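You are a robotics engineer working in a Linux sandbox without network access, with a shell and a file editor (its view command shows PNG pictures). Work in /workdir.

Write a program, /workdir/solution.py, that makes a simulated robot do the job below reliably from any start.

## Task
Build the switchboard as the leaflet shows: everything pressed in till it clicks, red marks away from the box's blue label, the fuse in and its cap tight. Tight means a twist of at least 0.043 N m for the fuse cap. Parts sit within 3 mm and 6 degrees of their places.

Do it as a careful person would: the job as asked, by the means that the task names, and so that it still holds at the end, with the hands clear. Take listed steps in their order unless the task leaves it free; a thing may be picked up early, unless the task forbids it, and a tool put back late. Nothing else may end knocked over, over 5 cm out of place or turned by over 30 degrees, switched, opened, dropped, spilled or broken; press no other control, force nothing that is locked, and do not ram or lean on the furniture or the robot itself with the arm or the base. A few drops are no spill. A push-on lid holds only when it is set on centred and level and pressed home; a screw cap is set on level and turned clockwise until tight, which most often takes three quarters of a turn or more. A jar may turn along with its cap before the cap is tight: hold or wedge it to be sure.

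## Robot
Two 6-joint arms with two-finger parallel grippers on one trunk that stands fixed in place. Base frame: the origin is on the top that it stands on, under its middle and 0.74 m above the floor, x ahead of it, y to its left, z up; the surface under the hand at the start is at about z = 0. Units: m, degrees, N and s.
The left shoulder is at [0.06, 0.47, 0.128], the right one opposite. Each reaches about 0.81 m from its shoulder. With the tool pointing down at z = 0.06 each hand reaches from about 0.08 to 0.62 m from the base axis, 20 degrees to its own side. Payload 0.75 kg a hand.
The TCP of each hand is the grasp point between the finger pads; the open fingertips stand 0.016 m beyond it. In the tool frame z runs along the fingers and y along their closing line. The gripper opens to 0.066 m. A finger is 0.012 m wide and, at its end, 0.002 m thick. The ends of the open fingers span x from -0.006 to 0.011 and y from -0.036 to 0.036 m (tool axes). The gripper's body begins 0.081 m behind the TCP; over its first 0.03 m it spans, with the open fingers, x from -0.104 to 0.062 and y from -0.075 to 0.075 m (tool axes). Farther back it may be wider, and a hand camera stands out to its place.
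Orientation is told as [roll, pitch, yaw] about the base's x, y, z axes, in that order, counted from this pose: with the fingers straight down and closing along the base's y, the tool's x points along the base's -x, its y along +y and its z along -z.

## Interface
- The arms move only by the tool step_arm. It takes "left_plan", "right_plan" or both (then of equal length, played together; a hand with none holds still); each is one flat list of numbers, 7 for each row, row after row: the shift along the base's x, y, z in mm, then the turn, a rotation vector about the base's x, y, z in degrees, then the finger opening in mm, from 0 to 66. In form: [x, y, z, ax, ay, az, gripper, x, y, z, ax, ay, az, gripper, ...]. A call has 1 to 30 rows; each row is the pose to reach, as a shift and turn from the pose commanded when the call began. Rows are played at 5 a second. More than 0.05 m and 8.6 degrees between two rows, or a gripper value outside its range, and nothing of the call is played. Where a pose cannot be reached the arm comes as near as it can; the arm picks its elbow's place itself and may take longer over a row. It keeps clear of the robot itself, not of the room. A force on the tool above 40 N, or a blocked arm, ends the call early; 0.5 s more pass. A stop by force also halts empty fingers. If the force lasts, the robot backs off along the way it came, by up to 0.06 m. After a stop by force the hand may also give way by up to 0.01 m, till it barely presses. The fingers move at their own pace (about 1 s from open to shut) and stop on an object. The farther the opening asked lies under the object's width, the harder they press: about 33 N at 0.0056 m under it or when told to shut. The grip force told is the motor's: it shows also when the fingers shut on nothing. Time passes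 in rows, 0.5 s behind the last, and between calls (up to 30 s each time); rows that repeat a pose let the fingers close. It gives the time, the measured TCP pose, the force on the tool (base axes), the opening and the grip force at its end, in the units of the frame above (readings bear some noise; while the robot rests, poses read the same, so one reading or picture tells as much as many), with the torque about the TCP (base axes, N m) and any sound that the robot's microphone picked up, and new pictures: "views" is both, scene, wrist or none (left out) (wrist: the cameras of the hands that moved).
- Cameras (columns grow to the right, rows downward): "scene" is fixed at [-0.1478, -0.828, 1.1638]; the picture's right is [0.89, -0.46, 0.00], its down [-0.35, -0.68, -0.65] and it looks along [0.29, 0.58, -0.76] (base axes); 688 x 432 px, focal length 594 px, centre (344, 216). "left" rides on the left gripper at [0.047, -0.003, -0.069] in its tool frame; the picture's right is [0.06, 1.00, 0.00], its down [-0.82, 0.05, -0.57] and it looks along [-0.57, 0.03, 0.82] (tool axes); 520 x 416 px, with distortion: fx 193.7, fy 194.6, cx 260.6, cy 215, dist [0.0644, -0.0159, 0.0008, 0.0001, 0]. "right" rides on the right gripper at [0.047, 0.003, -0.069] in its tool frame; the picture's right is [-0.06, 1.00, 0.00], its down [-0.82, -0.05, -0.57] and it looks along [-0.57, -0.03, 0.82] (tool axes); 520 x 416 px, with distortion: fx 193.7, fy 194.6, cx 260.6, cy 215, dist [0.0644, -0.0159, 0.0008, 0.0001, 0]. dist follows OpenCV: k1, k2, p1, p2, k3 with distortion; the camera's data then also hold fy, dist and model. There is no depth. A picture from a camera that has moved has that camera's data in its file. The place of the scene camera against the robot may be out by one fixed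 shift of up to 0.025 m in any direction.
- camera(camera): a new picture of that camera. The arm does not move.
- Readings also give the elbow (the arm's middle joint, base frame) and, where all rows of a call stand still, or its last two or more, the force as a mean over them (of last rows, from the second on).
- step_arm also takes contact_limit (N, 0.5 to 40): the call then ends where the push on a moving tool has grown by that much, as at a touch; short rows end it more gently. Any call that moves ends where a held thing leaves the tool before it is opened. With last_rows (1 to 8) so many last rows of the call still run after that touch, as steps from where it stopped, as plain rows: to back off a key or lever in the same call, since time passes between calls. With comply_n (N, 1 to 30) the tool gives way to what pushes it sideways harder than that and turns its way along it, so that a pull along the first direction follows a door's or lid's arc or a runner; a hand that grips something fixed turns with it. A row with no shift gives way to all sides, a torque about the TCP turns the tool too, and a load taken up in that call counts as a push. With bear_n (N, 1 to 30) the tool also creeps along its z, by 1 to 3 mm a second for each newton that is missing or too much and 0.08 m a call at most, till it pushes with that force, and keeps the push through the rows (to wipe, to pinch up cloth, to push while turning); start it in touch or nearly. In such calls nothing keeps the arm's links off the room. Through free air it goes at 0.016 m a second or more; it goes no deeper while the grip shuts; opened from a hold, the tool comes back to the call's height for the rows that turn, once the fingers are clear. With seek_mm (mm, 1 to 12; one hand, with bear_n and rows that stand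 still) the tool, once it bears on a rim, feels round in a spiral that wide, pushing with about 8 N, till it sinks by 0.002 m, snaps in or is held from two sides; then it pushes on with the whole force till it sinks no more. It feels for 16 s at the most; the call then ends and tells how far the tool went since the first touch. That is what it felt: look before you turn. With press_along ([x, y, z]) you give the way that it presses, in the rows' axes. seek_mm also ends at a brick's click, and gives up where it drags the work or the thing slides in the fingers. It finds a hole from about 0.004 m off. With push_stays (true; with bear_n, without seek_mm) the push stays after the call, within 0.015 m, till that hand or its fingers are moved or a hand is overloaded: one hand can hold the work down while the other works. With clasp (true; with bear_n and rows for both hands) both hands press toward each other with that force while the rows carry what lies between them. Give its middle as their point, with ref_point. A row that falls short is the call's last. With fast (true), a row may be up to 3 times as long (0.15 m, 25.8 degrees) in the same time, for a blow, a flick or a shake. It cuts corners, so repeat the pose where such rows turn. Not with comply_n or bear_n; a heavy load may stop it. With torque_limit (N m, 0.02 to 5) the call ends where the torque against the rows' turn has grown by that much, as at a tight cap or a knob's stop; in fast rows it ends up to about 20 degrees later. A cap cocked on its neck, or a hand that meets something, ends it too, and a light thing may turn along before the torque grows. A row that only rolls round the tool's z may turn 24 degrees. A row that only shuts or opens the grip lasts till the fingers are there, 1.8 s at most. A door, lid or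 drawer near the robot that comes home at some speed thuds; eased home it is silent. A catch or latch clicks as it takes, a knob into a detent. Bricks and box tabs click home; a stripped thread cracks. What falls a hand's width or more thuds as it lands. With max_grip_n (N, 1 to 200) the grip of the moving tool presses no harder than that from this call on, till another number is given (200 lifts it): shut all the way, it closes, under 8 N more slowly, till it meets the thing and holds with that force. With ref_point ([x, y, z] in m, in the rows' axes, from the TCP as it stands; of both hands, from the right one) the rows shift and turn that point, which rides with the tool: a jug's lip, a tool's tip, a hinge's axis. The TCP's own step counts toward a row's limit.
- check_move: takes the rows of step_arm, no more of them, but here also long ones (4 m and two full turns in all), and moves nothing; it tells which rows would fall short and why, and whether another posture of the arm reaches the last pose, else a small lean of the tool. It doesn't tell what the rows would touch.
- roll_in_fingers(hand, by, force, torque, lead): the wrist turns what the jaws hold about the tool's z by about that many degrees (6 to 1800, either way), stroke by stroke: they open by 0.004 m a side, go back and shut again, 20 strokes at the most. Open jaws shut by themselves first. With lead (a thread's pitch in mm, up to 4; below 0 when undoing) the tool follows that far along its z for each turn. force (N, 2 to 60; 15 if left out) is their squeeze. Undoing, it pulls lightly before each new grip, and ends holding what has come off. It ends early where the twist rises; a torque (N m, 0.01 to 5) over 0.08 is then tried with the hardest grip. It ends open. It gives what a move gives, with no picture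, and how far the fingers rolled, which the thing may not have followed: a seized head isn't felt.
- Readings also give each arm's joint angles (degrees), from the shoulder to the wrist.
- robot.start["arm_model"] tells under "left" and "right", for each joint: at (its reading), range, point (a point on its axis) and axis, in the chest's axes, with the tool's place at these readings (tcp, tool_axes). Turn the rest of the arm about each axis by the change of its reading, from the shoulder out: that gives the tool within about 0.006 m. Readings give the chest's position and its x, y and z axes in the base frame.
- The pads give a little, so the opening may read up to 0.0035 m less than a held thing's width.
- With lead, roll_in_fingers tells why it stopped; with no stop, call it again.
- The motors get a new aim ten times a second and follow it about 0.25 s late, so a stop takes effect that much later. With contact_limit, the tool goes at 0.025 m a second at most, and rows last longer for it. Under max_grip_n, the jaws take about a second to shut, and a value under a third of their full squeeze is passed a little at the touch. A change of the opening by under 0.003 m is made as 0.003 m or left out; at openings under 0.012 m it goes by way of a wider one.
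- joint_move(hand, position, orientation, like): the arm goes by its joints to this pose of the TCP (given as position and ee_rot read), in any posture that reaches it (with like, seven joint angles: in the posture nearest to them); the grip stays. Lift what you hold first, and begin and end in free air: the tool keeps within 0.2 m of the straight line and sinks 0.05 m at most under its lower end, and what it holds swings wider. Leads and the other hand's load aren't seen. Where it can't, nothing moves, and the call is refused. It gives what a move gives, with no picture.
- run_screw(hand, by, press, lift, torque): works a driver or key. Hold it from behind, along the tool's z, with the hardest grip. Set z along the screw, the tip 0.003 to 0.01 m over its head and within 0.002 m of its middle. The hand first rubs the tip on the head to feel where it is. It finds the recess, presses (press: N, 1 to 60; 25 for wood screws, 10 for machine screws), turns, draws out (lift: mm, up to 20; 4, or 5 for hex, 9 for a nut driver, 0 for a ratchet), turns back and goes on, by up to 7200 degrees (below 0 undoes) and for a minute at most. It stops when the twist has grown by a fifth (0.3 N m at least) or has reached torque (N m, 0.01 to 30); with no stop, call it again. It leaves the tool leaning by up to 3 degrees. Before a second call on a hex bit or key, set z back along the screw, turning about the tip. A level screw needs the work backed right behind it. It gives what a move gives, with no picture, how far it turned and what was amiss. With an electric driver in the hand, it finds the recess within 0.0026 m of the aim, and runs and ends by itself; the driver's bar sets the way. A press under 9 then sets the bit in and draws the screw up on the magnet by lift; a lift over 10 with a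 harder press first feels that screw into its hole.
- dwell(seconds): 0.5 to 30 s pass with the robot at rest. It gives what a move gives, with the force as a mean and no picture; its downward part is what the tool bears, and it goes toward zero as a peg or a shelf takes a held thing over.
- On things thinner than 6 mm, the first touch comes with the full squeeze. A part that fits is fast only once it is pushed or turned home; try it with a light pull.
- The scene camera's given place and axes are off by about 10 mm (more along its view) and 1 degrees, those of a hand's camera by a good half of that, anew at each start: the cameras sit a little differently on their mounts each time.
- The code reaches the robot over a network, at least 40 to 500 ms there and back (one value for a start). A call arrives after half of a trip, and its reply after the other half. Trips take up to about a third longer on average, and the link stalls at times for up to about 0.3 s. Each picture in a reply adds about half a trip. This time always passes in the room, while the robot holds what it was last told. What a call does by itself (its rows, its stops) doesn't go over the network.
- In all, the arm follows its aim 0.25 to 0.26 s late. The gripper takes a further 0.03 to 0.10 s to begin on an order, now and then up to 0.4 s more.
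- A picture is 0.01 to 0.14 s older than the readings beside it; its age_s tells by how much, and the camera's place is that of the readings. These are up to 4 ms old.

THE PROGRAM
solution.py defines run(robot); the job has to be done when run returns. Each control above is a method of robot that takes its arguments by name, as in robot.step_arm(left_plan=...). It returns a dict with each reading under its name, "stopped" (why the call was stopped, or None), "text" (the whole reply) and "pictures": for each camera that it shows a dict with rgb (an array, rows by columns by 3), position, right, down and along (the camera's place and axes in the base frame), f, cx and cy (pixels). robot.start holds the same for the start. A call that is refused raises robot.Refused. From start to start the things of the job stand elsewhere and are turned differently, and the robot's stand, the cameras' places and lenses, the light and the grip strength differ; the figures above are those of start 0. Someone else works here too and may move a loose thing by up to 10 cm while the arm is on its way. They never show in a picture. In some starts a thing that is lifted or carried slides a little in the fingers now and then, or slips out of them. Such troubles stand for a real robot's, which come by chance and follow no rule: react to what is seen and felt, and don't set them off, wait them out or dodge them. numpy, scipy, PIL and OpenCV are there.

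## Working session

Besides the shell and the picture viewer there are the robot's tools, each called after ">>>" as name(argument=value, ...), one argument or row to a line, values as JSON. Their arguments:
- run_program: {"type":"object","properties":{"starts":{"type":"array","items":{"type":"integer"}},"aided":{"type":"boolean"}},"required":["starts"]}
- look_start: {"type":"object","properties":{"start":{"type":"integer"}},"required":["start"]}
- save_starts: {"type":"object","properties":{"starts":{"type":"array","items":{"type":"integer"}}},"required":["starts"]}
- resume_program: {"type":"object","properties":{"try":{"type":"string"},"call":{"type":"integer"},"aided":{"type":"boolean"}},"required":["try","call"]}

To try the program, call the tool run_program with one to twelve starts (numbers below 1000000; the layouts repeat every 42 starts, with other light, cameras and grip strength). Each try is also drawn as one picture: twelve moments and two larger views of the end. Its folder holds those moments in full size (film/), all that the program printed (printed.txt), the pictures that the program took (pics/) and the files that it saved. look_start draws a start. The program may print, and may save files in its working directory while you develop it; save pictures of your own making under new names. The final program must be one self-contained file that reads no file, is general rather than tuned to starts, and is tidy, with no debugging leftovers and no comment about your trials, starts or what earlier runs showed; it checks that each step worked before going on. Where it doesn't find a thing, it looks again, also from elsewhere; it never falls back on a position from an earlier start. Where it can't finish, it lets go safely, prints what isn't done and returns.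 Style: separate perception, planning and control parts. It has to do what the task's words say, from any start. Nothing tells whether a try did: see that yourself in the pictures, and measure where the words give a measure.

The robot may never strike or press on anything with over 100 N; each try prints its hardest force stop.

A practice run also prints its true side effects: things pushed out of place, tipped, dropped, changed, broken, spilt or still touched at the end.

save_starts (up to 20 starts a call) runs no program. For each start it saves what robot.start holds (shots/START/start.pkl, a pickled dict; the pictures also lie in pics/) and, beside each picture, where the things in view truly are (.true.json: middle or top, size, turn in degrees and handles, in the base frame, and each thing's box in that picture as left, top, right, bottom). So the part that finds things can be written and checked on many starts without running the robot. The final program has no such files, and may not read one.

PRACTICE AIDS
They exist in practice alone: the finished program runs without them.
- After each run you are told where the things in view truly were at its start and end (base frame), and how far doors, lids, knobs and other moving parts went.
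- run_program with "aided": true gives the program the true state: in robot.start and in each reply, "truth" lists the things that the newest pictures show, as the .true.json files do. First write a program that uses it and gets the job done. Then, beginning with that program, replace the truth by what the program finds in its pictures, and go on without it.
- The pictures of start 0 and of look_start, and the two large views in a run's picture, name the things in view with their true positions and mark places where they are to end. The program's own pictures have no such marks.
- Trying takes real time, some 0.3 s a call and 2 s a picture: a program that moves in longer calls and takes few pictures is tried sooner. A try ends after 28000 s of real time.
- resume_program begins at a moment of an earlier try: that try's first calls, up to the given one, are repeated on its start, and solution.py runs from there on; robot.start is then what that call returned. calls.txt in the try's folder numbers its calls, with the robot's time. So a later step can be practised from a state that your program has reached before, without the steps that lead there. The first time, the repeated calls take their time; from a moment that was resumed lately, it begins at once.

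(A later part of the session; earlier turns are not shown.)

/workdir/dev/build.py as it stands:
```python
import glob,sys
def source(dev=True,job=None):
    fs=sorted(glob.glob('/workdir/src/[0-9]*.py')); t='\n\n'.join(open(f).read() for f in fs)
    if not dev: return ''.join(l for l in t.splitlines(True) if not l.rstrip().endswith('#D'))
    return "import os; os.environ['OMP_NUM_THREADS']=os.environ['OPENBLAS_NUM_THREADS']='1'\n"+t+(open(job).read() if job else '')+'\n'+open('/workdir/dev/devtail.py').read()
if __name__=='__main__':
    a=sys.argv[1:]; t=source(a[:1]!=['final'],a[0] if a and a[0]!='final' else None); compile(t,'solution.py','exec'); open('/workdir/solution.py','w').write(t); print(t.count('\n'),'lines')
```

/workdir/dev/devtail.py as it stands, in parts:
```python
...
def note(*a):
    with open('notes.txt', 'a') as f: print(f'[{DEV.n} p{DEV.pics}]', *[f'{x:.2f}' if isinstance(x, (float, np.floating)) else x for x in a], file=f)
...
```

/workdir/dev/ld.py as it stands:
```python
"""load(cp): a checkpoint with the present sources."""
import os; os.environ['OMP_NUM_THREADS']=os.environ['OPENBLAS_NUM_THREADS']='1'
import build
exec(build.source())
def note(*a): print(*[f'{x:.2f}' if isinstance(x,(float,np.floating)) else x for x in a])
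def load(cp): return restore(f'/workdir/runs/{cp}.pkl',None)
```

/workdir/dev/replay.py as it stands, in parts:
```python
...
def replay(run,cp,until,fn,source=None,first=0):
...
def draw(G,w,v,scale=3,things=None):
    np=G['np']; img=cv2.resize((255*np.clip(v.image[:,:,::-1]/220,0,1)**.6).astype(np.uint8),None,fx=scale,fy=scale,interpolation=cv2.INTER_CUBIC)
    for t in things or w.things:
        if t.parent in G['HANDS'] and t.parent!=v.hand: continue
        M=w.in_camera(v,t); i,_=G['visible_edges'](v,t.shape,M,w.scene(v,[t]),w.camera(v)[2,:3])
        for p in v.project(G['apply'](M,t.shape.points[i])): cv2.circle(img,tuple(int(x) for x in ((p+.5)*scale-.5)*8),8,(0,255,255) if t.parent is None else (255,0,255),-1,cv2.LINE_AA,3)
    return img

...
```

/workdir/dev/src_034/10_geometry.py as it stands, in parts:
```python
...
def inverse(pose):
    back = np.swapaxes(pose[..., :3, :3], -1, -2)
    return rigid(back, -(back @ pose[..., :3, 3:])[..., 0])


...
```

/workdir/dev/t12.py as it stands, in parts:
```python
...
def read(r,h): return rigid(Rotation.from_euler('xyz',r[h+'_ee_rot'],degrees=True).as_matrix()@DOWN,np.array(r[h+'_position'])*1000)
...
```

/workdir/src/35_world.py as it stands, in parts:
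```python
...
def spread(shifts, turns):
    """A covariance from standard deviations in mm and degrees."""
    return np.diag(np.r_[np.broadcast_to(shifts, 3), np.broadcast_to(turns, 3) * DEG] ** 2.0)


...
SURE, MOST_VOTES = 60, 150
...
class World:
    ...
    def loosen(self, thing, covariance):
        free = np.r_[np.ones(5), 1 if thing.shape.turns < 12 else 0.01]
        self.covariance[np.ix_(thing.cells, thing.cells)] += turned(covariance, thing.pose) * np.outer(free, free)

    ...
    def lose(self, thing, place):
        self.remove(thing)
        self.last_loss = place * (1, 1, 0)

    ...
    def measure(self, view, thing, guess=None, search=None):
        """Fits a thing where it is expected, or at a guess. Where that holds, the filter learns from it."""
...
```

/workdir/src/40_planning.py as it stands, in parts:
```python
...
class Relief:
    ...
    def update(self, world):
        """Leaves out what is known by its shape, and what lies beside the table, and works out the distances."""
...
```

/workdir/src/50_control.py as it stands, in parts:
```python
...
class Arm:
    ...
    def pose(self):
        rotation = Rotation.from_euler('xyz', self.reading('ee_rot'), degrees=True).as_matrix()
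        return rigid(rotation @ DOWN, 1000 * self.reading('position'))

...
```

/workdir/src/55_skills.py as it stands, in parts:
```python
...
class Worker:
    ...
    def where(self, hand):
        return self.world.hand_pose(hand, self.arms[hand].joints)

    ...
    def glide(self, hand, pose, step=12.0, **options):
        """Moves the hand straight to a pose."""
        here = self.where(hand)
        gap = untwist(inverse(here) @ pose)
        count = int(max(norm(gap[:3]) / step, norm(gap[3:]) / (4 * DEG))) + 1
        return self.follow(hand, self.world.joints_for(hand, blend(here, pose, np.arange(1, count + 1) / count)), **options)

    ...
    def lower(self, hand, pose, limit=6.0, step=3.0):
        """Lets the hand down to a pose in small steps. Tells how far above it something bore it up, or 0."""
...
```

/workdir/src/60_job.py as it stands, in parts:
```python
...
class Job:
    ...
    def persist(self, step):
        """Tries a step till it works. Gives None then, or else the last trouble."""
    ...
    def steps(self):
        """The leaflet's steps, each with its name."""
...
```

```bash
cd /workdir && awk '/CHECKPOINT 14 /{f=1} f{print} /CHECKPOINT 13/{exit}' runs/040_start277/notes.txt | grep -v "route\|check \|mark\|bear" | cut -c1-190 | head -30; echo; awk '/CHECKPOINT 5 /{f=1} f{print} /CHECKPOINT 3/{exit}' runs/040_start277/notes.txt | grep -v "route\|check \|mark\|bear" | cut -c1-190 | head -60; grep -n "frame" runs/040_start277/notes.txt | head -12 | cut -c1-170
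```

```text
[85 p32] CHECKPOINT 14 call 85
[85 p32]   plan switch 16.99 [('l', 0, 32, 3.4), ('l', 18, 52, 1.5), ('l', 18, 0, 0.0), ('l', 1, 0, 0.0)] 16 4
[88 p33]    measure switch False score 0.21 len 210 in 0.86 shown 1.00 d [ 0.48  1.34 -0.12 -0.1  -0.04  0.05]
[88 p33]   adopt? fuse holder True [569. 274.  14.] score 0.81 in 0.92 around 0.75 shown 1.00 1
[88 p33]   take switch 16 False [ 0.13  0.68 -1.34 -0.08 -0.   -0.02]
[88 p33] TROUBLE the switch is not where or what it seemed
[95 p34]   inspect switch 253.12 146.33
[105 p34]   plan switch 20.17 [('l', 0, 10, 0.1), ('l', 9, 9, 0.0), ('l', 9, 32, 0.5), ('l', 18, 52, 1.5), ('l', 18, 0, 0.0), ('l', 1, 0, 0.0)] 31 15
[108 p35]    measure switch False score 0.25 len 238 in 0.90 shown 1.00 d [ 0.26  0.03 -0.13  0.26  0.03  0.  ]
[108 p35]   take switch 16 False [ 0.   -0.15 -0.06 -0.03  0.01  0.  ]
[108 p35] TROUBLE the switch is not clearly seen
[121 p35]   plan switch 20.29 [('l', 0, 10, 0.2), ('l', 21, 10, 0.0), ('l', 21, 32, 0.5), ('l', 18, 52, 1.5), ('l', 18, 0, 0.0), ('l', 1, 0, 0.0)] 31 18
[125 p36]   take switch 16 True [-0.16 -0.47  0.8  -0.02 -0.17 -0.09]
[127 p37]   take switch 0 True [-0.22 -0.38  1.02  0.08 -0.21 -0.16]
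[130 p37]   grip [-0.56 -0.27  0.3 ] opening 43.80 45.00
[132 p38]   held [-0.58 -0.01  0.29 -0.25 -1.32  0.24]
[134 p38]   plan switch 14.11 [('l', 31, 8, 0.0), ('l', 31, 32, 0.5), ('l', 26, 52, 1.5), ('l', 26, 0, 0.0), ('l', 1, 0, 0.0)] 24 5
[140 p39]   set down [ 1.29 -1.21  0.07 -0.14 -0.14  0.06]
[143 p40]   plan switch 14.10 [('l', 0, 32, 0.5), ('l', 18, 52, 1.5), ('l', 18, 0, 0.0), ('l', 1, 0, 0.0)] 12 4
[147 p41]   take switch 16 True [ 0.02  0.12 -0.14  0.11 -0.18 -0.  ]
[149 p42]   take switch 0 True [ 0.1   0.08 -0.22  0.14 -0.39  0.  ]
[151 p42]   grip [ 0.08 -0.3   0.11] opening 43.80 45.00
[153 p43]   held [ 0.13  0.09  0.14  0.16  1.04 -0.28]
[153 p43]   plan switch 7.79 [('l', 26, 53, 1.7), ('l', 26, 0, 0.0), ('l', 1, 0, 0.0)] 12 3
[161 p44]   set down [ 0.01 -0.01  0.87  0.09 -0.08  0.01]
[163 p45]   plan switch 6.04 [('l', 0, 0, 0.0), ('l', 1, 0, 0.0)] 2 2
[166 p46]    measure box False score 0.57 len 163 in 0.38 shown 0.63 d [-0.7  -0.63  1.32  0.11 -0.02  0.02]
[166 p46]   take switch 16 True [-0.66 -0.3  -0.04 -0.09  0.07  0.22]
[168 p47]   take switch 0 True [-1.15 -0.53 -0.04 -0.15  0.14  0.26]
[170 p47]   grip [-0.28 -0.04 -0.17] opening 43.80 45.00

[781 p170] CHECKPOINT 5 call 781
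[781 p170]   SEARCH frame [ 316.32 -424.73    0.  ] [[450.0, -57.0, 10.0], [393.0, 490.0, 10.0], [595.0, 214.0, 12.0], [553.0, 278.0, 22.0], [320.0, -418.0, 22.0], [569.0, 98.0, 19.0], [339.
[793 p173]   FALLEN? frame 3 0.00 0.25 middle [ 215.43 -586.05   33.09] tilt 26.12
[800 p175]   adopt? frame True [ 475. -100.    5.] score 1.00 in 0.70 around 0.85 shown 0.85 0
[800 p175]   plan frame 7.00 [('l', 0, 0, 0.0), ('l', 1, 0, 0.0)] 2 2
[802 p176]   take frame 16 True [-0.    0.01  0.03  0.01 -0.   -0.  ]
[804 p177]   take frame 0 True [-0.01  0.01  0.04  0.02 -0.01 -0.  ]
[807 p177]   grip [-0.45  0.26 -0.05] opening 57.40 58.60
[809 p178]   held [-0.46  0.06 -0.24 -0.08 -0.17 -0.08]
[809 p178]   plan frame 0.00 [('l', 1, 0, 0.0)] 1 1
[814 p180]   align [ 0.6  -0.34  0.4  -0.18 -0.01  0.05] [ 0.36 -0.88  0.03 -0.22 -0.14 -0.  ] True
[821 p180]    borne 1.12 [ 0.  -0.7 10.2]
[825 p180]   insert [0. 0. 0.] [-0.05  0.15  1.41 -0.    0.11  0.02]
[826 p181]   inserted [ 0.04  0.1   1.69  0.01  0.09 -0.05]
[831 p181]     heard heard: snap
[835 p182]   SEATED frame 0 frame True [-0.11  0.14  0.08  0.14 -0.02 -0.12]
[835 p182] CHECKPOINT 4 call 835
[837 p182]   plan frame 14.00 [('r', 0, 0, 0.0), ('r', 2, 0, 0.0), ('l', 2, 0, 0.0), ('l', 1, 0, 0.0)] 3 4
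[841 p183]   take frame 16 True [ 0.14  0.22  0.24  0.06  0.15 -0.05]
[843 p184]   take frame 0 True [ 0.13  0.2   0.25  0.1   0.25 -0.07]
[846 p184]   grip [-0.15 -0.11 -0.91] opening 57.40 58.60
[848 p185]   held [-0.26 -0.03 -0.95  0.09 -0.04 -0.08]
[850 p185]   plan frame 7.00 [('r', 2, 0, 0.0), ('l', 2, 0, 0.0), ('l', 1, 0, 0.0)] 7 3
[858 p186]   set down [ 0.5   0.72 -0.    0.04 -0.13 -0.  ]
[861 p187]   plan frame 7.00 [('l', 0, 0, 0.0), ('l', 1, 0, 0.0)] 2 2
[869 p188]   take frame 16 True [-0.33  0.05  0.14  0.01 -0.02 -0.04]
[871 p189]   take frame 0 True [-0.43  0.06  0.22  0.03 -0.04 -0.06]
[875 p189]   grip [-0.1   1.26  4.  ] opening 0.00 58.60
[878 p190] TROUBLE the grip on the frame is wrong
[880 p190]   plan frame 7.00 [('l', 0, 0, 0.0), ('l', 1, 0, 0.0)] 2 4
[884 p191]   take frame 16 True [ 0.2   0.08 -0.   -0.02  0.01 -0.02]
[886 p192]   take frame 0 True [ 0.24  0.06 -0.01 -0.01  0.02 -0.  ]
[889 p192]   grip [-0.62  0.54 -0.07] opening 57.40 58.60
[891 p193]   held [-0.57  0.04  0.41  0.03  0.2   0.1 ]
[891 p193]   plan frame 0.00 [('l', 1, 0, 0.0)] 1 1
[896 p195]   align [-0.19 -0.31 -2.18 -0.14  0.01  0.06] [ 0.04 -0.13  0.17 -0.04 -0.14  0.05] True
[900 p195]    borne 0.61 [ 0.2 -0.3  9.2]
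[901 p195]   insert [0. 0. 0.] [-0.43  0.29  0.59 -0.27 -0.05  0.03]
[902 p196]   inserted [-0.67  0.21  0.68 -0.23  0.04  0.12]
[906 p196]     heard heard: snap
[910 p197]   SEATED frame 1 frame True [ 0.04  0.05  0.17 -0.09  0.05  0.03]
[910 p197] CHECKPOINT 3 call 910
30:[85 p32]   adopt? frame True [436. 315.   4.] score 1.00 in 0.96 around 0.93 shown 0.83 0
345:[781 p170]   SEARCH frame [ 316.32 -424.73    0.  ] [[450.0, -57.0, 10.0], [393.0, 490.0, 10.0], [595.0, 214.0, 12.0], [553.0, 278.0, 22.0], [320.0, -418.0, 22.0], [5
346:[793 p173]   FALLEN? frame 3 0.00 0.25 middle [ 215.43 -586.05   33.09] tilt 26.12
349:[800 p175]   adopt? frame True [ 475. -100.    5.] score 1.00 in 0.70 around 0.85 shown 0.85 0
350:[800 p175]   plan frame 7.00 [('l', 0, 0, 0.0), ('l', 1, 0, 0.0)] 2 2
351:[802 p176]   take frame 16 True [-0.    0.01  0.03  0.01 -0.   -0.  ]
352:[804 p177]   take frame 0 True [-0.01  0.01  0.04  0.02 -0.01 -0.  ]
355:[809 p178]   plan frame 0.00 [('l', 1, 0, 0.0)] 1 1
368:[835 p182]   SEATED frame 0 frame True [-0.11  0.14  0.08  0.14 -0.02 -0.12]
370:[837 p182]   plan frame 14.00 [('r', 0, 0, 0.0), ('r', 2, 0, 0.0), ('l', 2, 0, 0.0), ('l', 1, 0, 0.0)] 3 4
371:[841 p183]   take frame 16 True [ 0.14  0.22  0.24  0.06  0.15 -0.05]
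372:[843 p184]   take frame 0 True [ 0.13  0.2   0.25  0.1   0.25 -0.07]
```

```bash
cd /workdir && python - <<'E'
import pickle,numpy as np
np.set_printoptions(precision=2,suppress=True,linewidth=200)
L=pickle.load(open('runs/040_start277/log.pkl','rb'))
for i in range(860,891):
    n,kw,r=L[i]
    if n!='step_arm': print(i,n,r['text'][:100]); continue
    p=np.reshape(kw.get('left_plan',kw.get('right_plan')),(-1,7))
    print(i,'L' if 'left_plan' in kw else 'R',len(p),p[-1],np.array(r['left_position'])*1000,r['left_wrist_force'],r['left_opening'],np.array(r['left_joint angles']))
E
ls runs/040_start277/pics | sed -n 186,194p
```

```text
860 R 1 [ 0.  0.  0.  0.  0.  0. 66.] [291.3 465.1 290.6] [-0.7, -0.9, -0.9] 0.066 [ -2.5 -23.4   0.  101.3   4.3 101.5  -0.9]
861 check_move left hand would fall short: row 15, 16, 17, 18 (row 15: the arm would meet the other arm; short by 0
862 check_move every row is in reach
863 R 30 [ 200.93 -191.03  138.78    1.68    2.75 -128.86   66.  ] [291.4 465.2 290.5] [0.7, -0.2, -0.7] 0.066 [ -2.5 -23.4   0.  101.3   4.3 101.5  -0.9]
864 R 29 [ -28.62 -200.84   87.31    1.07    1.96 -111.     66.  ] [291.4 465.2 290.5] [-0.4, 0.7, 0.2] 0.066 [ -2.5 -23.4   0.  101.3   4.3 101.5  -0.9]
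865 check_move every row is in reach
866 check_move every row is in reach
867 L 30 [-173.11 -545.08 -224.39    2.11    8.36   61.18   66.  ] [114.4 -73.2  62.6] [-0.9, 5.8, 0.0] 0.066 [ 82.9  42.5   0.   56.7   3.7  80.  143.6]
868 L 2 [ 0.66  1.5   7.05 -0.39  0.07 -0.03 66.  ] [116.6 -74.3  63.1] [0.4, -1.9, -0.3] 0.066 [ 82.7  42.5   0.   56.5   3.7  79.8 143.6]
869 L 1 [ 0.  0.  0.  0.  0.  0. 66.] [116.7 -74.3  63.2] [0.4, -1.3, 0.5] 0.066 [ 82.7  42.5   0.   56.5   3.7  79.8 143.6]
870 L 6 [  0.56  -1.24 -23.82   0.     0.03   0.31  66.  ] [118.3 -74.5  38.3] [-0.3, 0.8, -1.2] 0.066 [ 82.6  43.9   0.   58.7   3.8  76.4 143.8]
871 L 1 [ 0.  0.  0.  0.  0.  0. 66.] [118.4 -74.7  38.6] [-0.6, 4.1, -1.4] 0.066 [ 82.6  43.9   0.   58.6   3.7  76.4 143.8]
872 L 5 [  0.27  -0.72 -15.73   0.01   0.02   0.15  66.  ] [117.8 -75.3  20.5] [1.5, -5.4, 0.3] 0.066 [ 82.6  45.1   0.   60.    4.   73.8 143.5]
873 L 4 [ 0.19 -0.05  0.58  0.04  0.    0.06 66.  ] [118.8 -75.8  21.3] [0.9, -5.7, -0.7] 0.066 [ 82.4  45.3   0.   59.5   4.   74.2 143.6]
874 L 4 [-0.05  0.07  0.38  0.01 -0.01 -0.01 66.  ] [119.6 -76.2  26.8] [-0.9, -0.5, 0.0] 0.066 [ 82.4  44.7   0.   59.5   3.8  74.4 143.6]
875 L 2 [0. 0. 0. 0. 0. 0. 0.] [119.6 -76.1  26.8] [0.2, -1.6, 0.3] 0.0 [ 82.4  44.7   0.   59.5   3.8  74.4 143.6]
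876 L 2 [ 0.  0.  0.  0.  0.  0. 66.] [119.6 -76.   26.7] [0.2, -1.5, -0.2] 0.066 [ 82.4  44.6   0.   59.5   3.8  74.4 143.6]
877 L 7 [ 0.03  0.98 42.87 -0.26 -0.02 -0.43 66.  ] [119.3 -75.9  65.7] [-0.2, 0.8, -1.7] 0.066 [ 82.4  42.7   0.   55.6   3.8  80.4 143.6]
878 L 1 [ 0.  0.  0.  0.  0.  0. 66.] [119.2 -75.4  65.9] [0.0, 2.5, -0.4] 0.066 [ 82.4  42.7   0.   55.5   3.8  80.5 143.6]
879 L 7 [-0.49  1.92 46.    0.12 -0.02 -0.55 66.  ] [118.9 -75.  111.3] [0.9, -6.7, 0.8] 0.066 [ 82.4  41.5   0.   49.    3.8  88.1 143.7]
880 check_move every row is in reach
881 check_move every row is in reach
882 L 21 [  -4.67   -5.73  -51.34   -7.8    -6.87 -144.85   66.  ] [115.7 -81.3  70.8] [0.4, -0.5, 0.0] 0.066 [83.  44.6  0.  51.1  3.4 83.7 -0.6]
883 L 8 [  0.09  -3.08   2.31  -3.01  -1.57 -34.15  66.  ] [114.6 -82.8  61.5] [0.6, -5.5, 0.4] 0.066 [ 83.2  45.1   0.   51.9   3.4  82.1 -35.5]
884 L 1 [ 0.  0.  0.  0.  0.  0. 66.] [114.6 -82.7  61.5] [1.1, -6.2, 0.5] 0.066 [ 83.2  45.1   0.   51.9   3.4  82.1 -35.5]
885 L 5 [  0.28  -0.43 -23.7   -0.02  -0.02   0.22  66.  ] [114.2 -81.3  40.5] [-0.1, -0.7, -0.2] 0.066 [ 83.1  45.7   0.   54.9   3.5  78.7 -35.5]
886 L 1 [ 0.  0.  0.  0.  0.  0. 66.] [114.4 -82.5  40.3] [1.1, -4.7, 1.1] 0.066 [ 83.1  45.7   0.   54.9   3.5  78.4 -35.5]
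887 L 5 [  0.41  -0.76 -16.42  -0.05  -0.03   0.17  66.  ] [114.5 -82.9  25.8] [-0.4, 5.1, -0.6] 0.066 [ 83.1  46.7   0.   56.    3.5  76.4 -35.5]
888 L 4 [-0.01  0.07 -0.76  0.01  0.   -0.02 66.  ] [114.5 -81.7  22.7] [0.2, 4.1, -0.7] 0.066 [ 83.1  46.7   0.   56.4   3.5  76.1 -35.5]
889 L 2 [0. 0. 0. 0. 0. 0. 0.] [114.9 -82.7  23.3] [0.2, 2.0, -0.5] 0.0574 [ 83.1  46.6   0.   56.6   3.5  75.6 -35.5]
890 L 7 [-0.44  0.82 40.51 -0.33  0.06 -0.36  0.  ] [114.2 -81.9  64.1] [-0.4, 4.3, -1.1] 0.0574 [ 83.1  44.4   0.   52.6   3.5  81.7 -35.5]
208_left.png
223_left.json
223_left.png
226_left.json
226_left.png
228_left.json
228_left.png
241_left.json
241_left.png
```

```bash
cd /workdir && python - <<'E'
import glob,re,numpy as np
np.set_printoptions(precision=2,suppress=True,linewidth=200)
for run in ('038','039','040'):
    M=[];A=[]
    for f in sorted(glob.glob(f'runs/{run}_*/notes.txt')):
        t=open(f).read()
        m=np.array([[float(x) for x in s.split()] for s in re.findall(r'grip \[(.*?)\] opening',t)])
        a=np.array([[float(x) for x in s.split()] for s in re.findall(r'insert \[0. 0. 0.\] \[(.*?)\]',t)])
        if '235' in f: continue
        M+=list(m);A+=list(a)
        if run=='040': print(f,np.sqrt((m**2).mean(0)),np.abs(m).max(0))
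    M=np.array(M);A=np.array(A);print(run,len(M),np.sqrt((M**2).mean(0)),np.sort(np.abs(M).max(1))[-8:], np.sqrt((A[:,:2]**2).mean(0)))
E
ls dev/*.py | tr '\n' ' '; cat dev/t47.py | head -40
```

```text
038 128 [0.65 0.68 0.8 ] [1.69 1.9  1.92 1.92 1.93 2.01 2.33 4.24] [0.45 0.53]
039 253 [0.62 0.62 0.73] [1.68 1.69 1.75 2.05 2.51 2.65 3.   3.14] [0.46 0.5 ]
runs/040_start236/notes.txt [0.62 0.66 0.44] [1.15 1.27 0.83]
runs/040_start238/notes.txt [0.5  0.44 0.57] [0.99 1.03 1.09]
runs/040_start239/notes.txt [0.59 0.63 0.53] [1.36 2.12 1.17]
runs/040_start277/notes.txt [0.56 0.48 1.1 ] [1.39 1.26 4.  ]
040 95 [0.57 0.56 0.73] [1.17 1.18 1.21 1.27 1.36 2.12 2.91 4.  ] [0.47 0.59]
dev/base.py dev/build.py dev/devtail.py dev/ed.py dev/kin.py dev/ld.py dev/mont.py dev/off.py dev/plot.py dev/replay.py dev/t1.py dev/t10.py dev/t11.py dev/t12.py dev/t13.py dev/t14.py dev/t15.py dev/t16.py dev/t17.py dev/t18.py dev/t19.py dev/t2.py dev/t20.py dev/t21.py dev/t22.py dev/t23.py dev/t24.py dev/t25.py dev/t26.py dev/t27.py dev/t28.py dev/t29.py dev/t3.py dev/t30.py dev/t31.py dev/t32.py dev/t33.py dev/t34.py dev/t35.py dev/t36.py dev/t37.py dev/t38.py dev/t39.py dev/t4.py dev/t40.py dev/t41.py dev/t42.py dev/t43.py dev/t44.py dev/t45.py dev/t46.py dev/t47.py dev/t48.py dev/t49.py dev/t5.py dev/t50.py dev/t51.py dev/t52.py dev/t53.py dev/t54.py dev/t55.py dev/t56.py dev/t57.py dev/t58.py dev/t6.py dev/t7.py dev/t8.py dev/t9.py dev/vis.py dev/x_cap.py dev/x_cases.py dev/x_drop.py dev/x_frame.py dev/x_fric.py dev/x_fuse.py dev/x_go.py dev/x_ins.py dev/x_near.py dev/x_probe.py dev/x_rest.py dev/x_stiff.py dev/x_survey.py from ld import *
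j=load('034_start164/cp_3'); w=j.world; P=j.planner
import ld
print([(t.kind,t.pose[:3,3].round()) for t in w.things if t.parent is None])
for kind in ('knob','fuse cap'):
  t=[t for t in w.things if t.kind==kind][0]; g=GRIPS[kind]
  for k,rest in enumerate(SHAPES[kind].rests):
    t.pose=planar(250,-250,.3)@rest
    poses=t.pose@g.poses; lean=np.degrees(np.arccos(-poses[:,2,2].clip(-1,1))); ok=(lean<56)&(np.abs(poses[:,2,1])<0.15)
    cr=P.crowding(poses[ok],g.widths[ok],[t])
    for x,y,yaw,s in ((250,-250,.3,0),(250,-250,.3,0.4),(250,200,2,0.26)):
      t.pose=planar(x,y,yaw)@rest@planar(0,0,s); print(kind,k,end=' '); c=P.next_carry(t,[],[],lambda *a:True)
      if c is None: print(None)
```

```bash
cd /workdir && cat > dev/t59.py <<'E'
# t59 RUN CP STEP CALL... : the map drawn on the picture of these calls
from replay import *
import numpy as np
run,cp,step=sys.argv[1],sys.argv[2],int(sys.argv[3]); calls=[int(c) for c in sys.argv[4:]]; ims=[]
def fn(job,G):
    _l=G['Worker'].look
    def look(s,*a,**k):
        v=_l(s,*a,**k)
        if G['DEV'].n in calls: ims.append(draw(G,s.world,v,1.6))
        return v
    G['Worker'].look=look
    if '_state' in G: G['_state']['done'].update(range(99))
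    job.worker.troubles=G['Trouble'],
    job.persist(list(job.steps())[step][1])
replay(run,cp,max(calls)+1,fn)
if len(ims)%2 and len(ims)>1: ims.append(0*ims[0])
cv2.imwrite('m1.png',np.vstack([np.hstack(ims[i:i+2]) for i in range(0,len(ims),2)]))
E
python dev/t59.py 040_start277 14 1 88 108
```

```text
(no output)
```

View /workdir/m1.png

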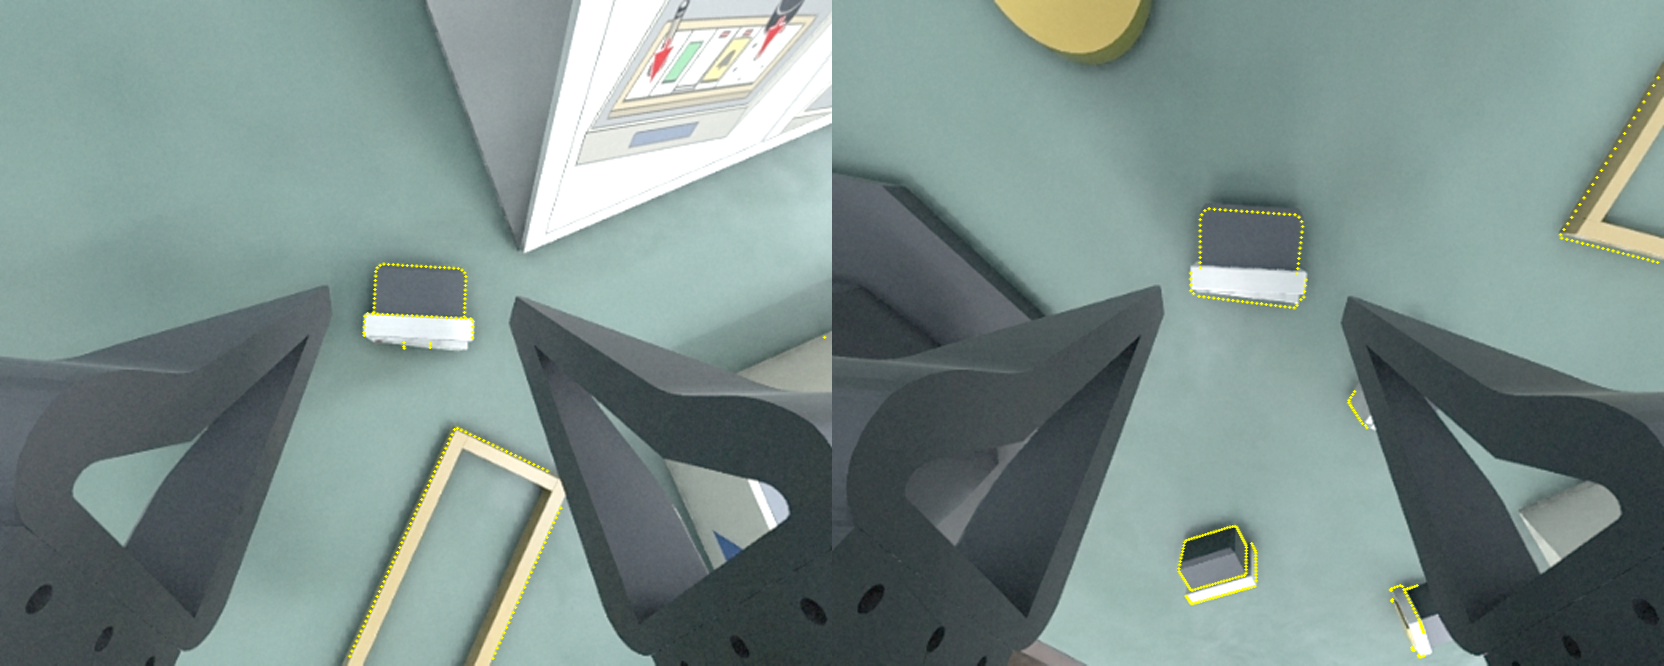

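```bash
cd /workdir && dev/e <<'E'
sub(W,'''            if likeness.bare > 0.75:
                note('  gone', thing.kind, thing.pose[:3, 3])  #D
                self.lose(thing, thing.pose[:3, 3])
            else:
                doubted.append(thing)
''','''            if likeness.bare > 0.75:
                note('  gone', thing.kind, thing.pose[:3, 3])  #D
                self.lose(thing, thing.pose[:3, 3])
                continue
            self.loosen(thing, NUDGE)
            if likeness.inside < 0.6 or not self.measure(view, thing):
                doubted.append(thing)
''')
sub(W,"SURE, MOST_VOTES = 60, 150","NUDGE = spread((1.5, 1.5, 0.2), (0.3, 0.3, 3))\nSURE, MOST_VOTES = 60, 150")
sub(S,'''        for _ in range(2):
            if np.abs(self.where(hand)[:3, 3] - pose[:3, 3]).max() > 1.2:
                self.glide(hand, pose)
        miss = (inverse(self.where(hand)) @ pose)[:3, 3]
''','''        for tolerance in (1.2, 1.2, 1.6, 2, 2):
            if np.abs(self.where(hand)[:3, 3] - pose[:3, 3]).max() > tolerance:
                self.glide(hand, pose)
        miss = (inverse(self.where(hand)) @ pose)[:3, 3]
''')
sub(S,'''            borne = self.lower(hand, pose) > 1
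            if borne:
''','''            borne = self.lower(hand, pose)
            if borne > 1:
''')
sub(S,'''                if borne or self.load.kind != 'fuse':  # A fuse that went in freely is too well hidden to be measured.
''','''                if borne > 2.5:  # The load may then have given way in the fingers.
''')
E
python dev/build.py; grep -h -B3 "let go at" runs/040_start236/notes.txt | cut -c1-110 | head -40; grep -h borne runs/040_*/notes.txt | awk '{print int($4)}' | sort -n | uniq -c
```

```text
2651 lines
[134 p43]   insert [0. 0. 0.] [ 0.04 -0.34  1.19 -0.2   0.19 -0.22]
[135 p43]    bear 14 [-2.1  2.5 13.9] [ 0.42 -0.12  0.09]
[137 p44]   inserted [ 0.14 -0.29  0.15 -0.11  0.1  -0.2 ]
[137 p44]   let go at 5.15
--
[170 p52]   align [ 0.01 -1.46 -5.53 -0.29 -0.44  0.08] [-0.25  0.18  0.24  0.1  -0.03  0.05] True
[177 p52]   insert [0. 0. 0.] [-0.02  0.65 -0.69 -0.02 -0.01 -0.09]
[178 p53]   inserted [-0.15  0.26 -0.81 -0.08 -0.01 -0.06]
[178 p53]   let go at 8.19
--
[272 p71]   insert [0. 0. 0.] [ 0.62 -0.51  3.18 -0.15 -0.16  0.07]
[273 p71]    bear 14 [ 3.4  5.3 13.9] [0.   0.19 0.39]
[275 p72]   inserted [ 0.02 -0.46  0.61  0.02  0.05  0.28]
[275 p72]   let go at 5.61
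--
[309 p80]   align [-0.65 -0.61  1.17  0.01  0.1  -0.04] [ 0.07  0.2   0.11  0.   -0.02 -0.03] True
[317 p80]   insert [0. 0. 0.] [-0.   -0.24  0.14 -0.11 -0.08 -0.04]
[318 p81]   inserted [ 0.31 -0.48 -0.08 -0.11 -0.12 -0.13]
[318 p81]   let go at 4.92
--
[377 p94]   insert [0. 0. 0.] [-0.07 -0.33  3.96 -0.27  0.06  0.1 ]
[378 p94]    bear 14 [-1.   2.6  8.5] [-0.8   0.34 -0.4 ]
[380 p95]   inserted [ 0.27  0.12 -0.39 -0.06 -0.14  0.07]
[380 p95]   let go at 4.61
--
[485 p115]    bear 12 [ 0.8 -1.8 12.1] [-0.56  0.72  0.93]
[486 p115]   insert [0. 0. 0.] [ 0.76  0.82  0.84  0.2  -0.25 -0.01]
[487 p116]   inserted [-0.06  0.27  0.76  0.17 -0.39  0.08]
[487 p116]   let go at 5.76
--
[553 p129]    bear 12 [-0.6 -1.  11.3] [-0.3  -0.24  1.04]
[554 p129]   insert [0. 0. 0.] [ 0.22 -0.49  0.85 -0.14  0.21  0.17]
[555 p130]   inserted [ 0.17 -0.28  0.84 -0.14  0.22  0.11]
[555 p130]   let go at 5.84
--
[621 p144]    measure block False score 1.00 len 92 in 0.09 shown 0.96 d [-0.27 -1.65 -0.87  0.12  0.07  0.02]
[621 p144]    measure knob False score 0.45 len 42 in 0.86 shown 1.00 d [ 0.59  0.19  0.28 -0.4   0.21 -0.06]
[621 p144]   inserted [ 0.18 -0.28  0.61 -0.14  0.03 -0.11]
[621 p144]   let go at 5.61
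--
      5 0
     10 1
      3 3
      5 4
      5 5
      4 6
      5 7
      5 8
     14 9
      5 10
      2 11
      1 12
      2 13
      1 14
      1 17
      2 18
```

>>> run_program(
  starts=[241,242,244,245,246,247,249,251],
)

```text
start 241: the program ran to its end; ended at 1769 s after 1008 calls; force stops 0; side effects: none; picture: runs/041_start241/film.png
truly, at the start (base frame, m): switchboard box middle [0.258, -0.1, 0.02], turned 132.0 degrees; cartridge fuse middle [0.381, -0.414, 0.021], turned -93.0 degrees; switch module middle [0.346, 0.179, 0.011], turned -106.0 degrees; socket module middle [0.254, -0.276, 0.016], turned -27.0 degrees; switch module middle [0.483, 0.184, 0.011], turned 137.0 degrees; socket module middle [0.256, -0.46, 0.016], turned -178.0 degrees; fuse holder module middle [0.326, 0.089, 0.011], turned -109.0 degrees; pilot light module middle [0.278, 0.278, 0.01], turned -161.0 degrees; bell push module middle [0.528, 0.251, 0.01], turned -8.0 degrees; fan regulator module middle [0.129, -0.325, 0.021], turned 34.0 degrees; regulator knob middle [0.472, -0.094, 0.008], turned -38.0 degrees; fuse cap middle [0.09, -0.213, 0.009], turned 25.0 degrees; cover frame middle [0.484, 0.041, 0.004], turned 103.0 degrees; cover frame middle [0.467, -0.236, 0.004], turned 129.0 degrees; fuse block middle [0.381, -0.414, 0.008], turned -93.0 degrees; switchboard leaflet middle [0.659, -0.038, 0.133], turned -92.0 degrees
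truly, at the end (base frame, m): switchboard box middle [0.259, -0.1, 0.02], turned 132.0 degrees; cartridge fuse middle [0.326, -0.116, 0.045], turned 102.0 degrees; switch module middle [0.267, -0.168, 0.036], turned 132.0 degrees; socket module middle [0.245, -0.143, 0.034], turned 132.0 degrees; switch module middle [0.295, -0.083, 0.035], turned 132.0 degrees; socket module middle [0.2, -0.093, 0.034], turned 132.0 degrees; fuse holder module middle [0.326, -0.117, 0.036], turned -49.0 degrees; pilot light module middle [0.311, -0.1, 0.035], turned 131.0 degrees; switch module middle [0.223, -0.118, 0.035], turned 131.0 degrees; bell push module middle [0.28, -0.066, 0.035], turned 132.0 degrees; fan regulator module middle [0.258, -0.041, 0.039], turned 132.0 degrees; regulator knob middle [0.258, -0.041, 0.058], turned 131.0 degrees; fuse cap middle [0.326, -0.117, 0.058], turned -40.0 degrees; cover frame middle [0.288, -0.074, 0.044], turned 132.0 degrees; cover frame middle [0.23, -0.126, 0.044], turned 132.0 degrees; fuse block middle [0.381, -0.414, 0.008], turned -93.0 degrees

start 242: the program ran to its end; ended at 2105 s after 1088 calls; force stops 0; side effects: none; picture: runs/041_start242/film.png
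truly, at the start (base frame, m): switchboard box middle [0.35, -0.238, 0.02], turned -82.0 degrees; cartridge fuse middle [0.473, -0.446, 0.021], turned -110.0 degrees; switch module middle [0.522, -0.241, 0.011], turned -157.0 degrees; socket module middle [0.164, -0.202, 0.016], turned 107.0 degrees; switch module middle [0.296, 0.064, 0.011], turned -103.0 degrees; socket module middle [0.519, -0.372, 0.016], turned -170.0 degrees; fuse holder module middle [0.518, -0.131, 0.011], turned 164.0 degrees; pilot light module middle [0.186, -0.12, 0.01], turned 169.0 degrees; switch module middle [0.196, -0.008, 0.011], turned -59.0 degrees; bell push module middle [0.359, -0.063, 0.01], turned 144.0 degrees; fan regulator module middle [0.268, -0.454, 0.021], turned 11.0 degrees; fuse cap middle [0.272, -0.383, 0.009], turned 148.0 degrees; cover frame middle [0.424, 0.074, 0.004], turned 28.0 degrees; cover frame middle [0.146, -0.609, 0.004], turned 39.0 degrees; fuse block middle [0.473, -0.446, 0.008], turned -110.0 degrees; wide lamp collar middle [0.26, 0.32, 0.006], turned -90.0 degrees
truly, at the end (base frame, m): switchboard box middle [0.348, -0.24, 0.02], turned -82.0 degrees; switch module middle [0.308, -0.234, 0.035], turned -82.0 degrees; socket module middle [0.393, -0.279, 0.034], turned -83.0 degrees; switch module middle [0.388, -0.246, 0.035], turned -82.0 degrees; socket module middle [0.384, -0.212, 0.034], turned -82.0 degrees; fuse holder module middle [0.302, -0.189, 0.036], turned 97.0 degrees; pilot light module middle [0.304, -0.212, 0.034], turned 98.0 degrees; switch module middle [0.379, -0.179, 0.036], turned -82.0 degrees; bell push module middle [0.31, -0.256, 0.035], turned -82.0 degrees; fan regulator module middle [0.315, -0.29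, 0.039], turned -82.0 degrees; regulator knob middle [0.315, -0.29, 0.058], turned -81.0 degrees; fuse cap middle [0.302, -0.189, 0.059], turned 82.0 degrees; cover frame middle [0.309, -0.245, 0.044], turned -82.0 degrees; cover frame middle [0.387, -0.235, 0.044], turned -82.0 degrees; long lamp stem middle [0.26, 0.4, 0.04], turned -90.0 degrees; lamp foot middle [0.33, 0.525, 0.03], turned -90.0 degrees

start 244: the program ran to its end; ended at 1929 s after 1070 calls; force stops 0; side effects: none; picture: runs/041_start244/film.png
truly, at the start (base frame, m): switchboard box middle [0.301, -0.056, 0.02], turned -90.0 degrees; cartridge fuse middle [0.281, -0.232, 0.021], turned -66.0 degrees; switch module middle [0.155, -0.138, 0.011], turned -73.0 degrees; socket module middle [0.438, -0.154, 0.016], turned -27.0 degrees; switch module middle [0.361, 0.308, 0.011], turned -5.0 degrees; socket module middle [0.378, -0.447, 0.016], turned -144.0 degrees; fuse holder module middle [0.218, 0.175, 0.011], turned 128.0 degrees; pilot light module middle [0.261, 0.092, 0.01], turned 120.0 degrees; switch module middle [0.115, 0.211, 0.011], turned 16.0 degrees; bell push module middle [0.447, 0.005, 0.01], turned 76.0 degrees; fan regulator module middle [0.188, -0.341, 0.021], turned -170.0 degrees; regulator knob middle [0.12, -0.334, 0.008], turned -162.0 degrees; fuse cap middle [0.13, -0.07, 0.009], turned -102.0 degrees; cover frame middle [0.392, 0.175, 0.004], turned 57.0 degrees; cover frame middle [0.398, -0.285, 0.004], turned -113.0 degrees; fuse block middle [0.281, -0.232, 0.008], turned -66.0 degrees
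truly, at the end (base frame, m): switchboard box middle [0.297, -0.057, 0.02], turned -90.0 degrees; switch module middle [0.336, 0.0, 0.036], turned -90.0 degrees; socket module middle [0.336, -0.102, 0.034], turned -90.0 degrees; switch module middle [0.336, -0.068, 0.036], turned -90.0 degrees; socket module middle [0.336, -0.034, 0.034], turned -90.0 degrees; fuse holder module middle [0.258, 0.0, 0.036], turned -90.0 degrees; pilot light module middle [0.258, -0.023, 0.034], turned -90.0 degrees; switch module middle [0.258, -0.045, 0.036], turned -90.0 degrees; bell push module middle [0.258, -0.068, 0.035], turned -90.0 degrees; fan regulator module middle [0.258, -0.102, 0.039], turned -90.0 degrees; regulator knob middle [0.258, -0.102, 0.058], turned -89.0 degrees; fuse cap middle [0.258, 0.0, 0.058], turned 43.0 degrees; cover frame middle [0.258, -0.057, 0.044], turned 90.0 degrees; cover frame middle [0.336, -0.057, 0.044], turned -90.0 degrees; long lamp stem middle [0.21, 0.55, 0.04], turned -90.0 degrees; lamp oil bowl middle [0.33, 0.465, 0.012], turned -90.0 degrees

start 245: the program ran to its end; ended at 1714 s after 1010 calls; force stops 0; side effects: none; picture: runs/041_start245/film.png
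truly, at the start (base frame, m): switchboard box middle [0.435, -0.137, 0.02], turned -16.0 degrees; switch module middle [0.271, -0.212, 0.011], turned -70.0 degrees; socket module middle [0.271, -0.362, 0.016], turned 102.0 degrees; switch module middle [0.389, 0.092, 0.011], turned 176.0 degrees; socket module middle [0.498, -0.32, 0.016], turned -120.0 degrees; fuse holder module middle [0.303, 0.074, 0.011], turned 119.0 degrees; pilot light module middle [0.385, 0.185, 0.01], turned -18.0 degrees; switch module middle [0.506, 0.069, 0.011], turned -84.0 degrees; bell push module middle [0.288, 0.279, 0.01], turned -34.0 degrees; fan regulator module middle [0.252, -0.028, 0.021], turned -24.0 degrees; regulator knob middle [0.18, 0.027, 0.008], turned -59.0 degrees; fuse cap middle [0.122, -0.163, 0.009], turned -38.0 degrees; cover frame middle [0.53, 0.217, 0.004], turned -104.0 degrees; cover frame middle [0.279, -0.483, 0.004], turned 163.0 degrees; fuse block middle [0.448, -0.403, 0.008], turned -102.0 degrees; switchboard leaflet middle [0.669, -0.095, 0.133], turned -90.0 degrees
truly, at the end (base frame, m): switchboard box middle [0.431, -0.141, 0.02], turned -19.0 degrees; switch module middle [0.454, -0.108, 0.036], turned -19.0 degrees; socket module middle [0.423, -0.097, 0.034], turned -19.0 degrees; switch module middle [0.408, -0.174, 0.036], turned -19.0 degrees; socket module middle [0.486, -0.119, 0.034], turned -19.0 degrees; fuse holder module middle [0.365, -0.16, 0.036], turned -19.0 degrees; pilot light module middle [0.386, -0.167, 0.035], turned 161.0 degrees; switch module middle [0.391, -0.086, 0.036], turned -19.0 degrees; bell push module middle [0.429, -0.182, 0.035], turned -19.0 degrees; fan regulator module middle [0.461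, -0.193, 0.039], turned -19.0 degrees; regulator knob middle [0.461, -0.193, 0.058], turned -19.0 degrees; fuse cap middle [0.365, -0.16, 0.058], turned 83.0 degrees; cover frame middle [0.419, -0.178, 0.044], turned 161.0 degrees; cover frame middle [0.444, -0.104, 0.044], turned -19.0 degrees; long lamp stem middle [0.26, 0.5, 0.04], turned -90.0 degrees; wide lamp collar middle [0.26, 0.42, 0.006], turned -90.0 degrees

start 246: the program ran to its end; ended at 2094 s after 1187 calls; force stops 0; side effects: none; picture: runs/041_start246/film.png
truly, at the start (base frame, m): switchboard box middle [0.365, -0.165, 0.02], turned 91.0 degrees; cartridge fuse middle [0.349, -0.405, 0.021], turned -83.0 degrees; switch module middle [0.465, 0.044, 0.011], turned 74.0 degrees; socket module middle [0.147, -0.118, 0.016], turned -124.0 degrees; switch module middle [0.226, -0.185, 0.011], turned 146.0 degrees; socket module middle [0.392, -0.014, 0.016], turned 174.0 degrees; fuse holder module middle [0.247, 0.126, 0.011], turned -115.0 degrees; pilot light module middle [0.319, 0.193, 0.01], turned 42.0 degrees; switch module middle [0.354, 0.291, 0.011], turned -81.0 degrees; bell push module middle [0.236, 0.009, 0.01], turned -44.0 degrees; fan regulator module middle [0.289, -0.474, 0.021], turned -92.0 degrees; regulator knob middle [0.268, -0.291, 0.008], turned 4.0 degrees; fuse cap middle [0.455, -0.044, 0.009], turned -81.0 degrees; cover frame middle [0.508, 0.221, 0.004], turned -155.0 degrees; cover frame middle [0.415, -0.314, 0.004], turned 177.0 degrees; fuse block middle [0.349, -0.405, 0.008], turned -83.0 degrees
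truly, at the end (base frame, m): switchboard box middle [0.363, -0.167, 0.02], turned 90.0 degrees; cartridge fuse middle [0.402, -0.224, 0.045], turned -121.0 degrees; switch module middle [0.324, -0.156, 0.036], turned 90.0 degrees; socket module middle [0.324, -0.122, 0.034], turned 90.0 degrees; switch module middle [0.323, -0.223, 0.036], turned 90.0 degrees; socket module middle [0.324, -0.19, 0.034], turned 90.0 degrees; fuse holder module middle [0.401, -0.224, 0.036], turned 90.0 degrees; pilot light module middle [0.401, -0.201, 0.034], turned 90.0 degrees; switch module middle [0.402, -0.179, 0.036], turned 90.0 degrees; bell push module middle [0.402, -0.156, 0.035], turned 90.0 degrees; fan regulator module middle [0.402, -0.123, 0.039], turned 90.0 degrees; regulator knob middle [0.402, -0.123, 0.058], turned 91.0 degrees; fuse cap middle [0.401, -0.224, 0.058], turned -139.0 degrees; cover frame middle [0.402, -0.168, 0.044], turned -90.0 degrees; cover frame middle [0.324, -0.167, 0.044], turned 90.0 degrees; long lamp stem middle [0.26, 0.5, 0.04], turned -90.0 degrees

start 247: the program ran to its end; ended at 1815 s after 1014 calls; force stops 0; side effects: none; picture: runs/041_start247/film.png
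truly, at the start (base frame, m): switchboard box middle [0.363, 0.073, 0.02], turned 40.0 degrees; cartridge fuse middle [0.307, -0.229, 0.021], turned -87.0 degrees; switch module middle [0.348, 0.408, 0.011], turned 125.0 degrees; socket module middle [0.256, -0.109, 0.016], turned 35.0 degrees; switch module middle [0.054, 0.279, 0.011], turned -166.0 degrees; socket module middle [0.178, -0.163, 0.016], turned -79.0 degrees; fuse holder module middle [0.108, 0.079, 0.011], turned -4.0 degrees; switch module middle [0.158, 0.171, 0.011], turned -112.0 degrees; bell push module middle [0.246, 0.26, 0.01], turned 74.0 degrees; fan regulator module middle [0.217, -0.301, 0.021], turned 148.0 degrees; regulator knob middle [0.447, -0.25, 0.008], turned 1.0 degrees; fuse cap middle [0.396, -0.345, 0.009], turned 109.0 degrees; cover frame middle [0.505, 0.357, 0.004], turned -152.0 degrees; cover frame middle [0.387, -0.14, 0.004], turned -94.0 degrees; fuse block middle [0.307, -0.229, 0.008], turned -87.0 degrees; switchboard leaflet middle [0.603, 0.059, 0.133], turned -92.0 degrees
truly, at the end (base frame, m): switchboard box middle [0.364, 0.071, 0.02], turned 39.0 degrees; switch module middle [0.379, 0.033, 0.035], turned 39.0 degrees; socket module middle [0.322, 0.087, 0.034], turned 39.0 degrees; switch module middle [0.295, 0.066, 0.035], turned 39.0 degrees; socket module middle [0.375, 0.129, 0.034], turned 39.0 degrees; fuse holder module middle [0.344, 0.005, 0.036], turned 39.0 degrees; pilot light module middle [0.362, 0.019, 0.035], turned -141.0 degrees; switch module middle [0.348, 0.108, 0.036], turned 39.0 degrees; bell push module middle [0.397, 0.047, 0.035], turned 39.0 degrees; fan regulator module middle [0.423, 0.068, 0.039], turned 39.0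 degrees; regulator knob middle [0.423, 0.068, 0.058], turned 37.0 degrees; fuse cap middle [0.344, 0.005, 0.058], turned 32.0 degrees; cover frame middle [0.388, 0.04, 0.044], turned 39.0 degrees; cover frame middle [0.339, 0.101, 0.044], turned -142.0 degrees; lamp oil bowl middle [0.33, 0.565, 0.012], turned -90.0 degrees; wide lamp collar middle [0.21, 0.57, 0.006], turned -90.0 degrees

start 249: the program ran to its end; ended at 2135 s after 1184 calls; force stops 2, the hardest at 47 N; side effects: none; picture: runs/041_start249/film.png
truly, at the start (base frame, m): switchboard box middle [0.298, -0.012, 0.02], turned -171.0 degrees; cartridge fuse middle [0.329, -0.303, 0.021], turned -81.0 degrees; switch module middle [0.368, 0.134, 0.011], turned -6.0 degrees; socket module middle [0.452, -0.031, 0.016], turned 45.0 degrees; switch module middle [0.107, 0.145, 0.011], turned 50.0 degrees; socket module middle [0.22, -0.3, 0.016], turned -6.0 degrees; fuse holder module middle [0.445, 0.174, 0.011], turned -7.0 degrees; pilot light module middle [0.273, 0.199, 0.01], turned -38.0 degrees; switch module middle [0.295, 0.291, 0.011], turned 131.0 degrees; bell push module middle [0.109, 0.058, 0.01], turned 148.0 degrees; fan regulator module middle [0.09, -0.115, 0.021], turned -59.0 degrees; regulator knob middle [0.262, -0.36, 0.008], turned 119.0 degrees; fuse cap middle [0.591, -0.247, 0.009], turned -16.0 degrees; cover frame middle [0.51, 0.319, 0.004], turned 135.0 degrees; cover frame middle [0.422, -0.273, 0.004], turned -97.0 degrees; fuse block middle [0.329, -0.303, 0.008], turned -81.0 degrees
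truly, at the end (base frame, m): switchboard box middle [0.272, -0.049, 0.02], turned -174.0 degrees; switch module middle [0.332, -0.083, 0.035], turned -174.0 degrees; socket module middle [0.298, -0.086, 0.034], turned -175.0 degrees; switch module middle [0.265, -0.089, 0.035], turned -174.0 degrees; socket module middle [0.231, -0.092, 0.034], turned -175.0 degrees; fuse holder module middle [0.324, -0.004, 0.036], turned -175.0 degrees; pilot light module middle [0.302, -0.007, 0.034], turned 5.0 degrees; switch module middle [0.28, -0.009, 0.035], turned -175.0 degrees; bell push module middle [0.257, -0.011, 0.035], turned -175.0 degrees; fan regulator module middle [0.224, -0.015, 0.039], turned -175.0 degrees; regulator knob middle [0.224, -0.015, 0.058], turned -175.0 degrees; fuse cap middle [0.324, -0.004, 0.058], turned 126.0 degrees; cover frame middle [0.268, -0.01, 0.044], turned 6.0 degrees; cover frame middle [0.276, -0.088, 0.044], turned -174.0 degrees; wide lamp collar middle [0.26, 0.52, 0.006], turned -90.0 degrees; long lamp stem middle [0.26, 0.6, 0.04], turned -90.0 degrees

start 251: the program ran to its end; ended at 1713 s after 1012 calls; force stops 0; side effects: none; picture: runs/041_start251/film.png
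truly, at the start (base frame, m): switchboard box middle [0.317, 0.033, 0.02], turned -90.0 degrees; cartridge fuse middle [0.363, -0.297, 0.021], turned -82.0 degrees; switch module middle [0.315, 0.23, 0.011], turned 87.0 degrees; socket module middle [0.241, -0.158, 0.016], turned -82.0 degrees; switch module middle [0.47, 0.116, 0.011], turned 40.0 degrees; socket module middle [0.197, -0.231, 0.016], turned 170.0 degrees; fuse holder module middle [0.159, 0.12, 0.011], turned -114.0 degrees; pilot light module middle [0.464, 0.023, 0.01], turned 144.0 degrees; bell push module middle [0.055, 0.083, 0.01], turned -81.0 degrees; fan regulator module middle [0.092, -0.197, 0.021], turned -87.0 degrees; regulator knob middle [0.278, -0.308, 0.008], turned 29.0 degrees; fuse cap middle [0.167, 0.005, 0.009], turned -126.0 degrees; cover frame middle [0.428, 0.236, 0.004], turned -49.0 degrees; cover frame middle [0.332, -0.164, 0.004], turned 101.0 degrees; switchboard leaflet middle [0.619, 0.055, 0.133], turned -90.0 degrees; fuse block middle [0.363, -0.297, 0.008], turned -82.0 degrees
truly, at the end (base frame, m): switchboard box middle [0.317, 0.032, 0.02], turned -92.0 degrees; switch module middle [0.356, 0.02, 0.035], turned -92.0 degrees; socket module middle [0.357, 0.053, 0.034], turned -92.0 degrees; switch module middle [0.358, 0.087, 0.036], turned -92.0 degrees; socket module middle [0.355, -0.014, 0.034], turned -92.0 degrees; fuse holder module middle [0.28, 0.09, 0.036], turned 88.0 degrees; pilot light module middle [0.279, 0.068, 0.034], turned 88.0 degrees; switch module middle [0.279, 0.045, 0.036], turned -92.0 degrees; bell push module middle [0.277, 0.023, 0.035], turned -92.0 degrees; fan regulator module middle [0.277, -0.011, 0.039],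 turned -92.0 degrees; regulator knob middle [0.277, -0.011, 0.058], turned -92.0 degrees; fuse cap middle [0.28, 0.09, 0.058], turned 50.0 degrees; cover frame middle [0.278, 0.034, 0.044], turned 88.0 degrees; cover frame middle [0.356, 0.031, 0.044], turned -92.0 degrees; lamp oil bowl middle [0.33, 0.565, 0.012], turned -90.0 degrees; wide lamp collar middle [0.21, 0.57, 0.006], turned -90.0 degrees
```

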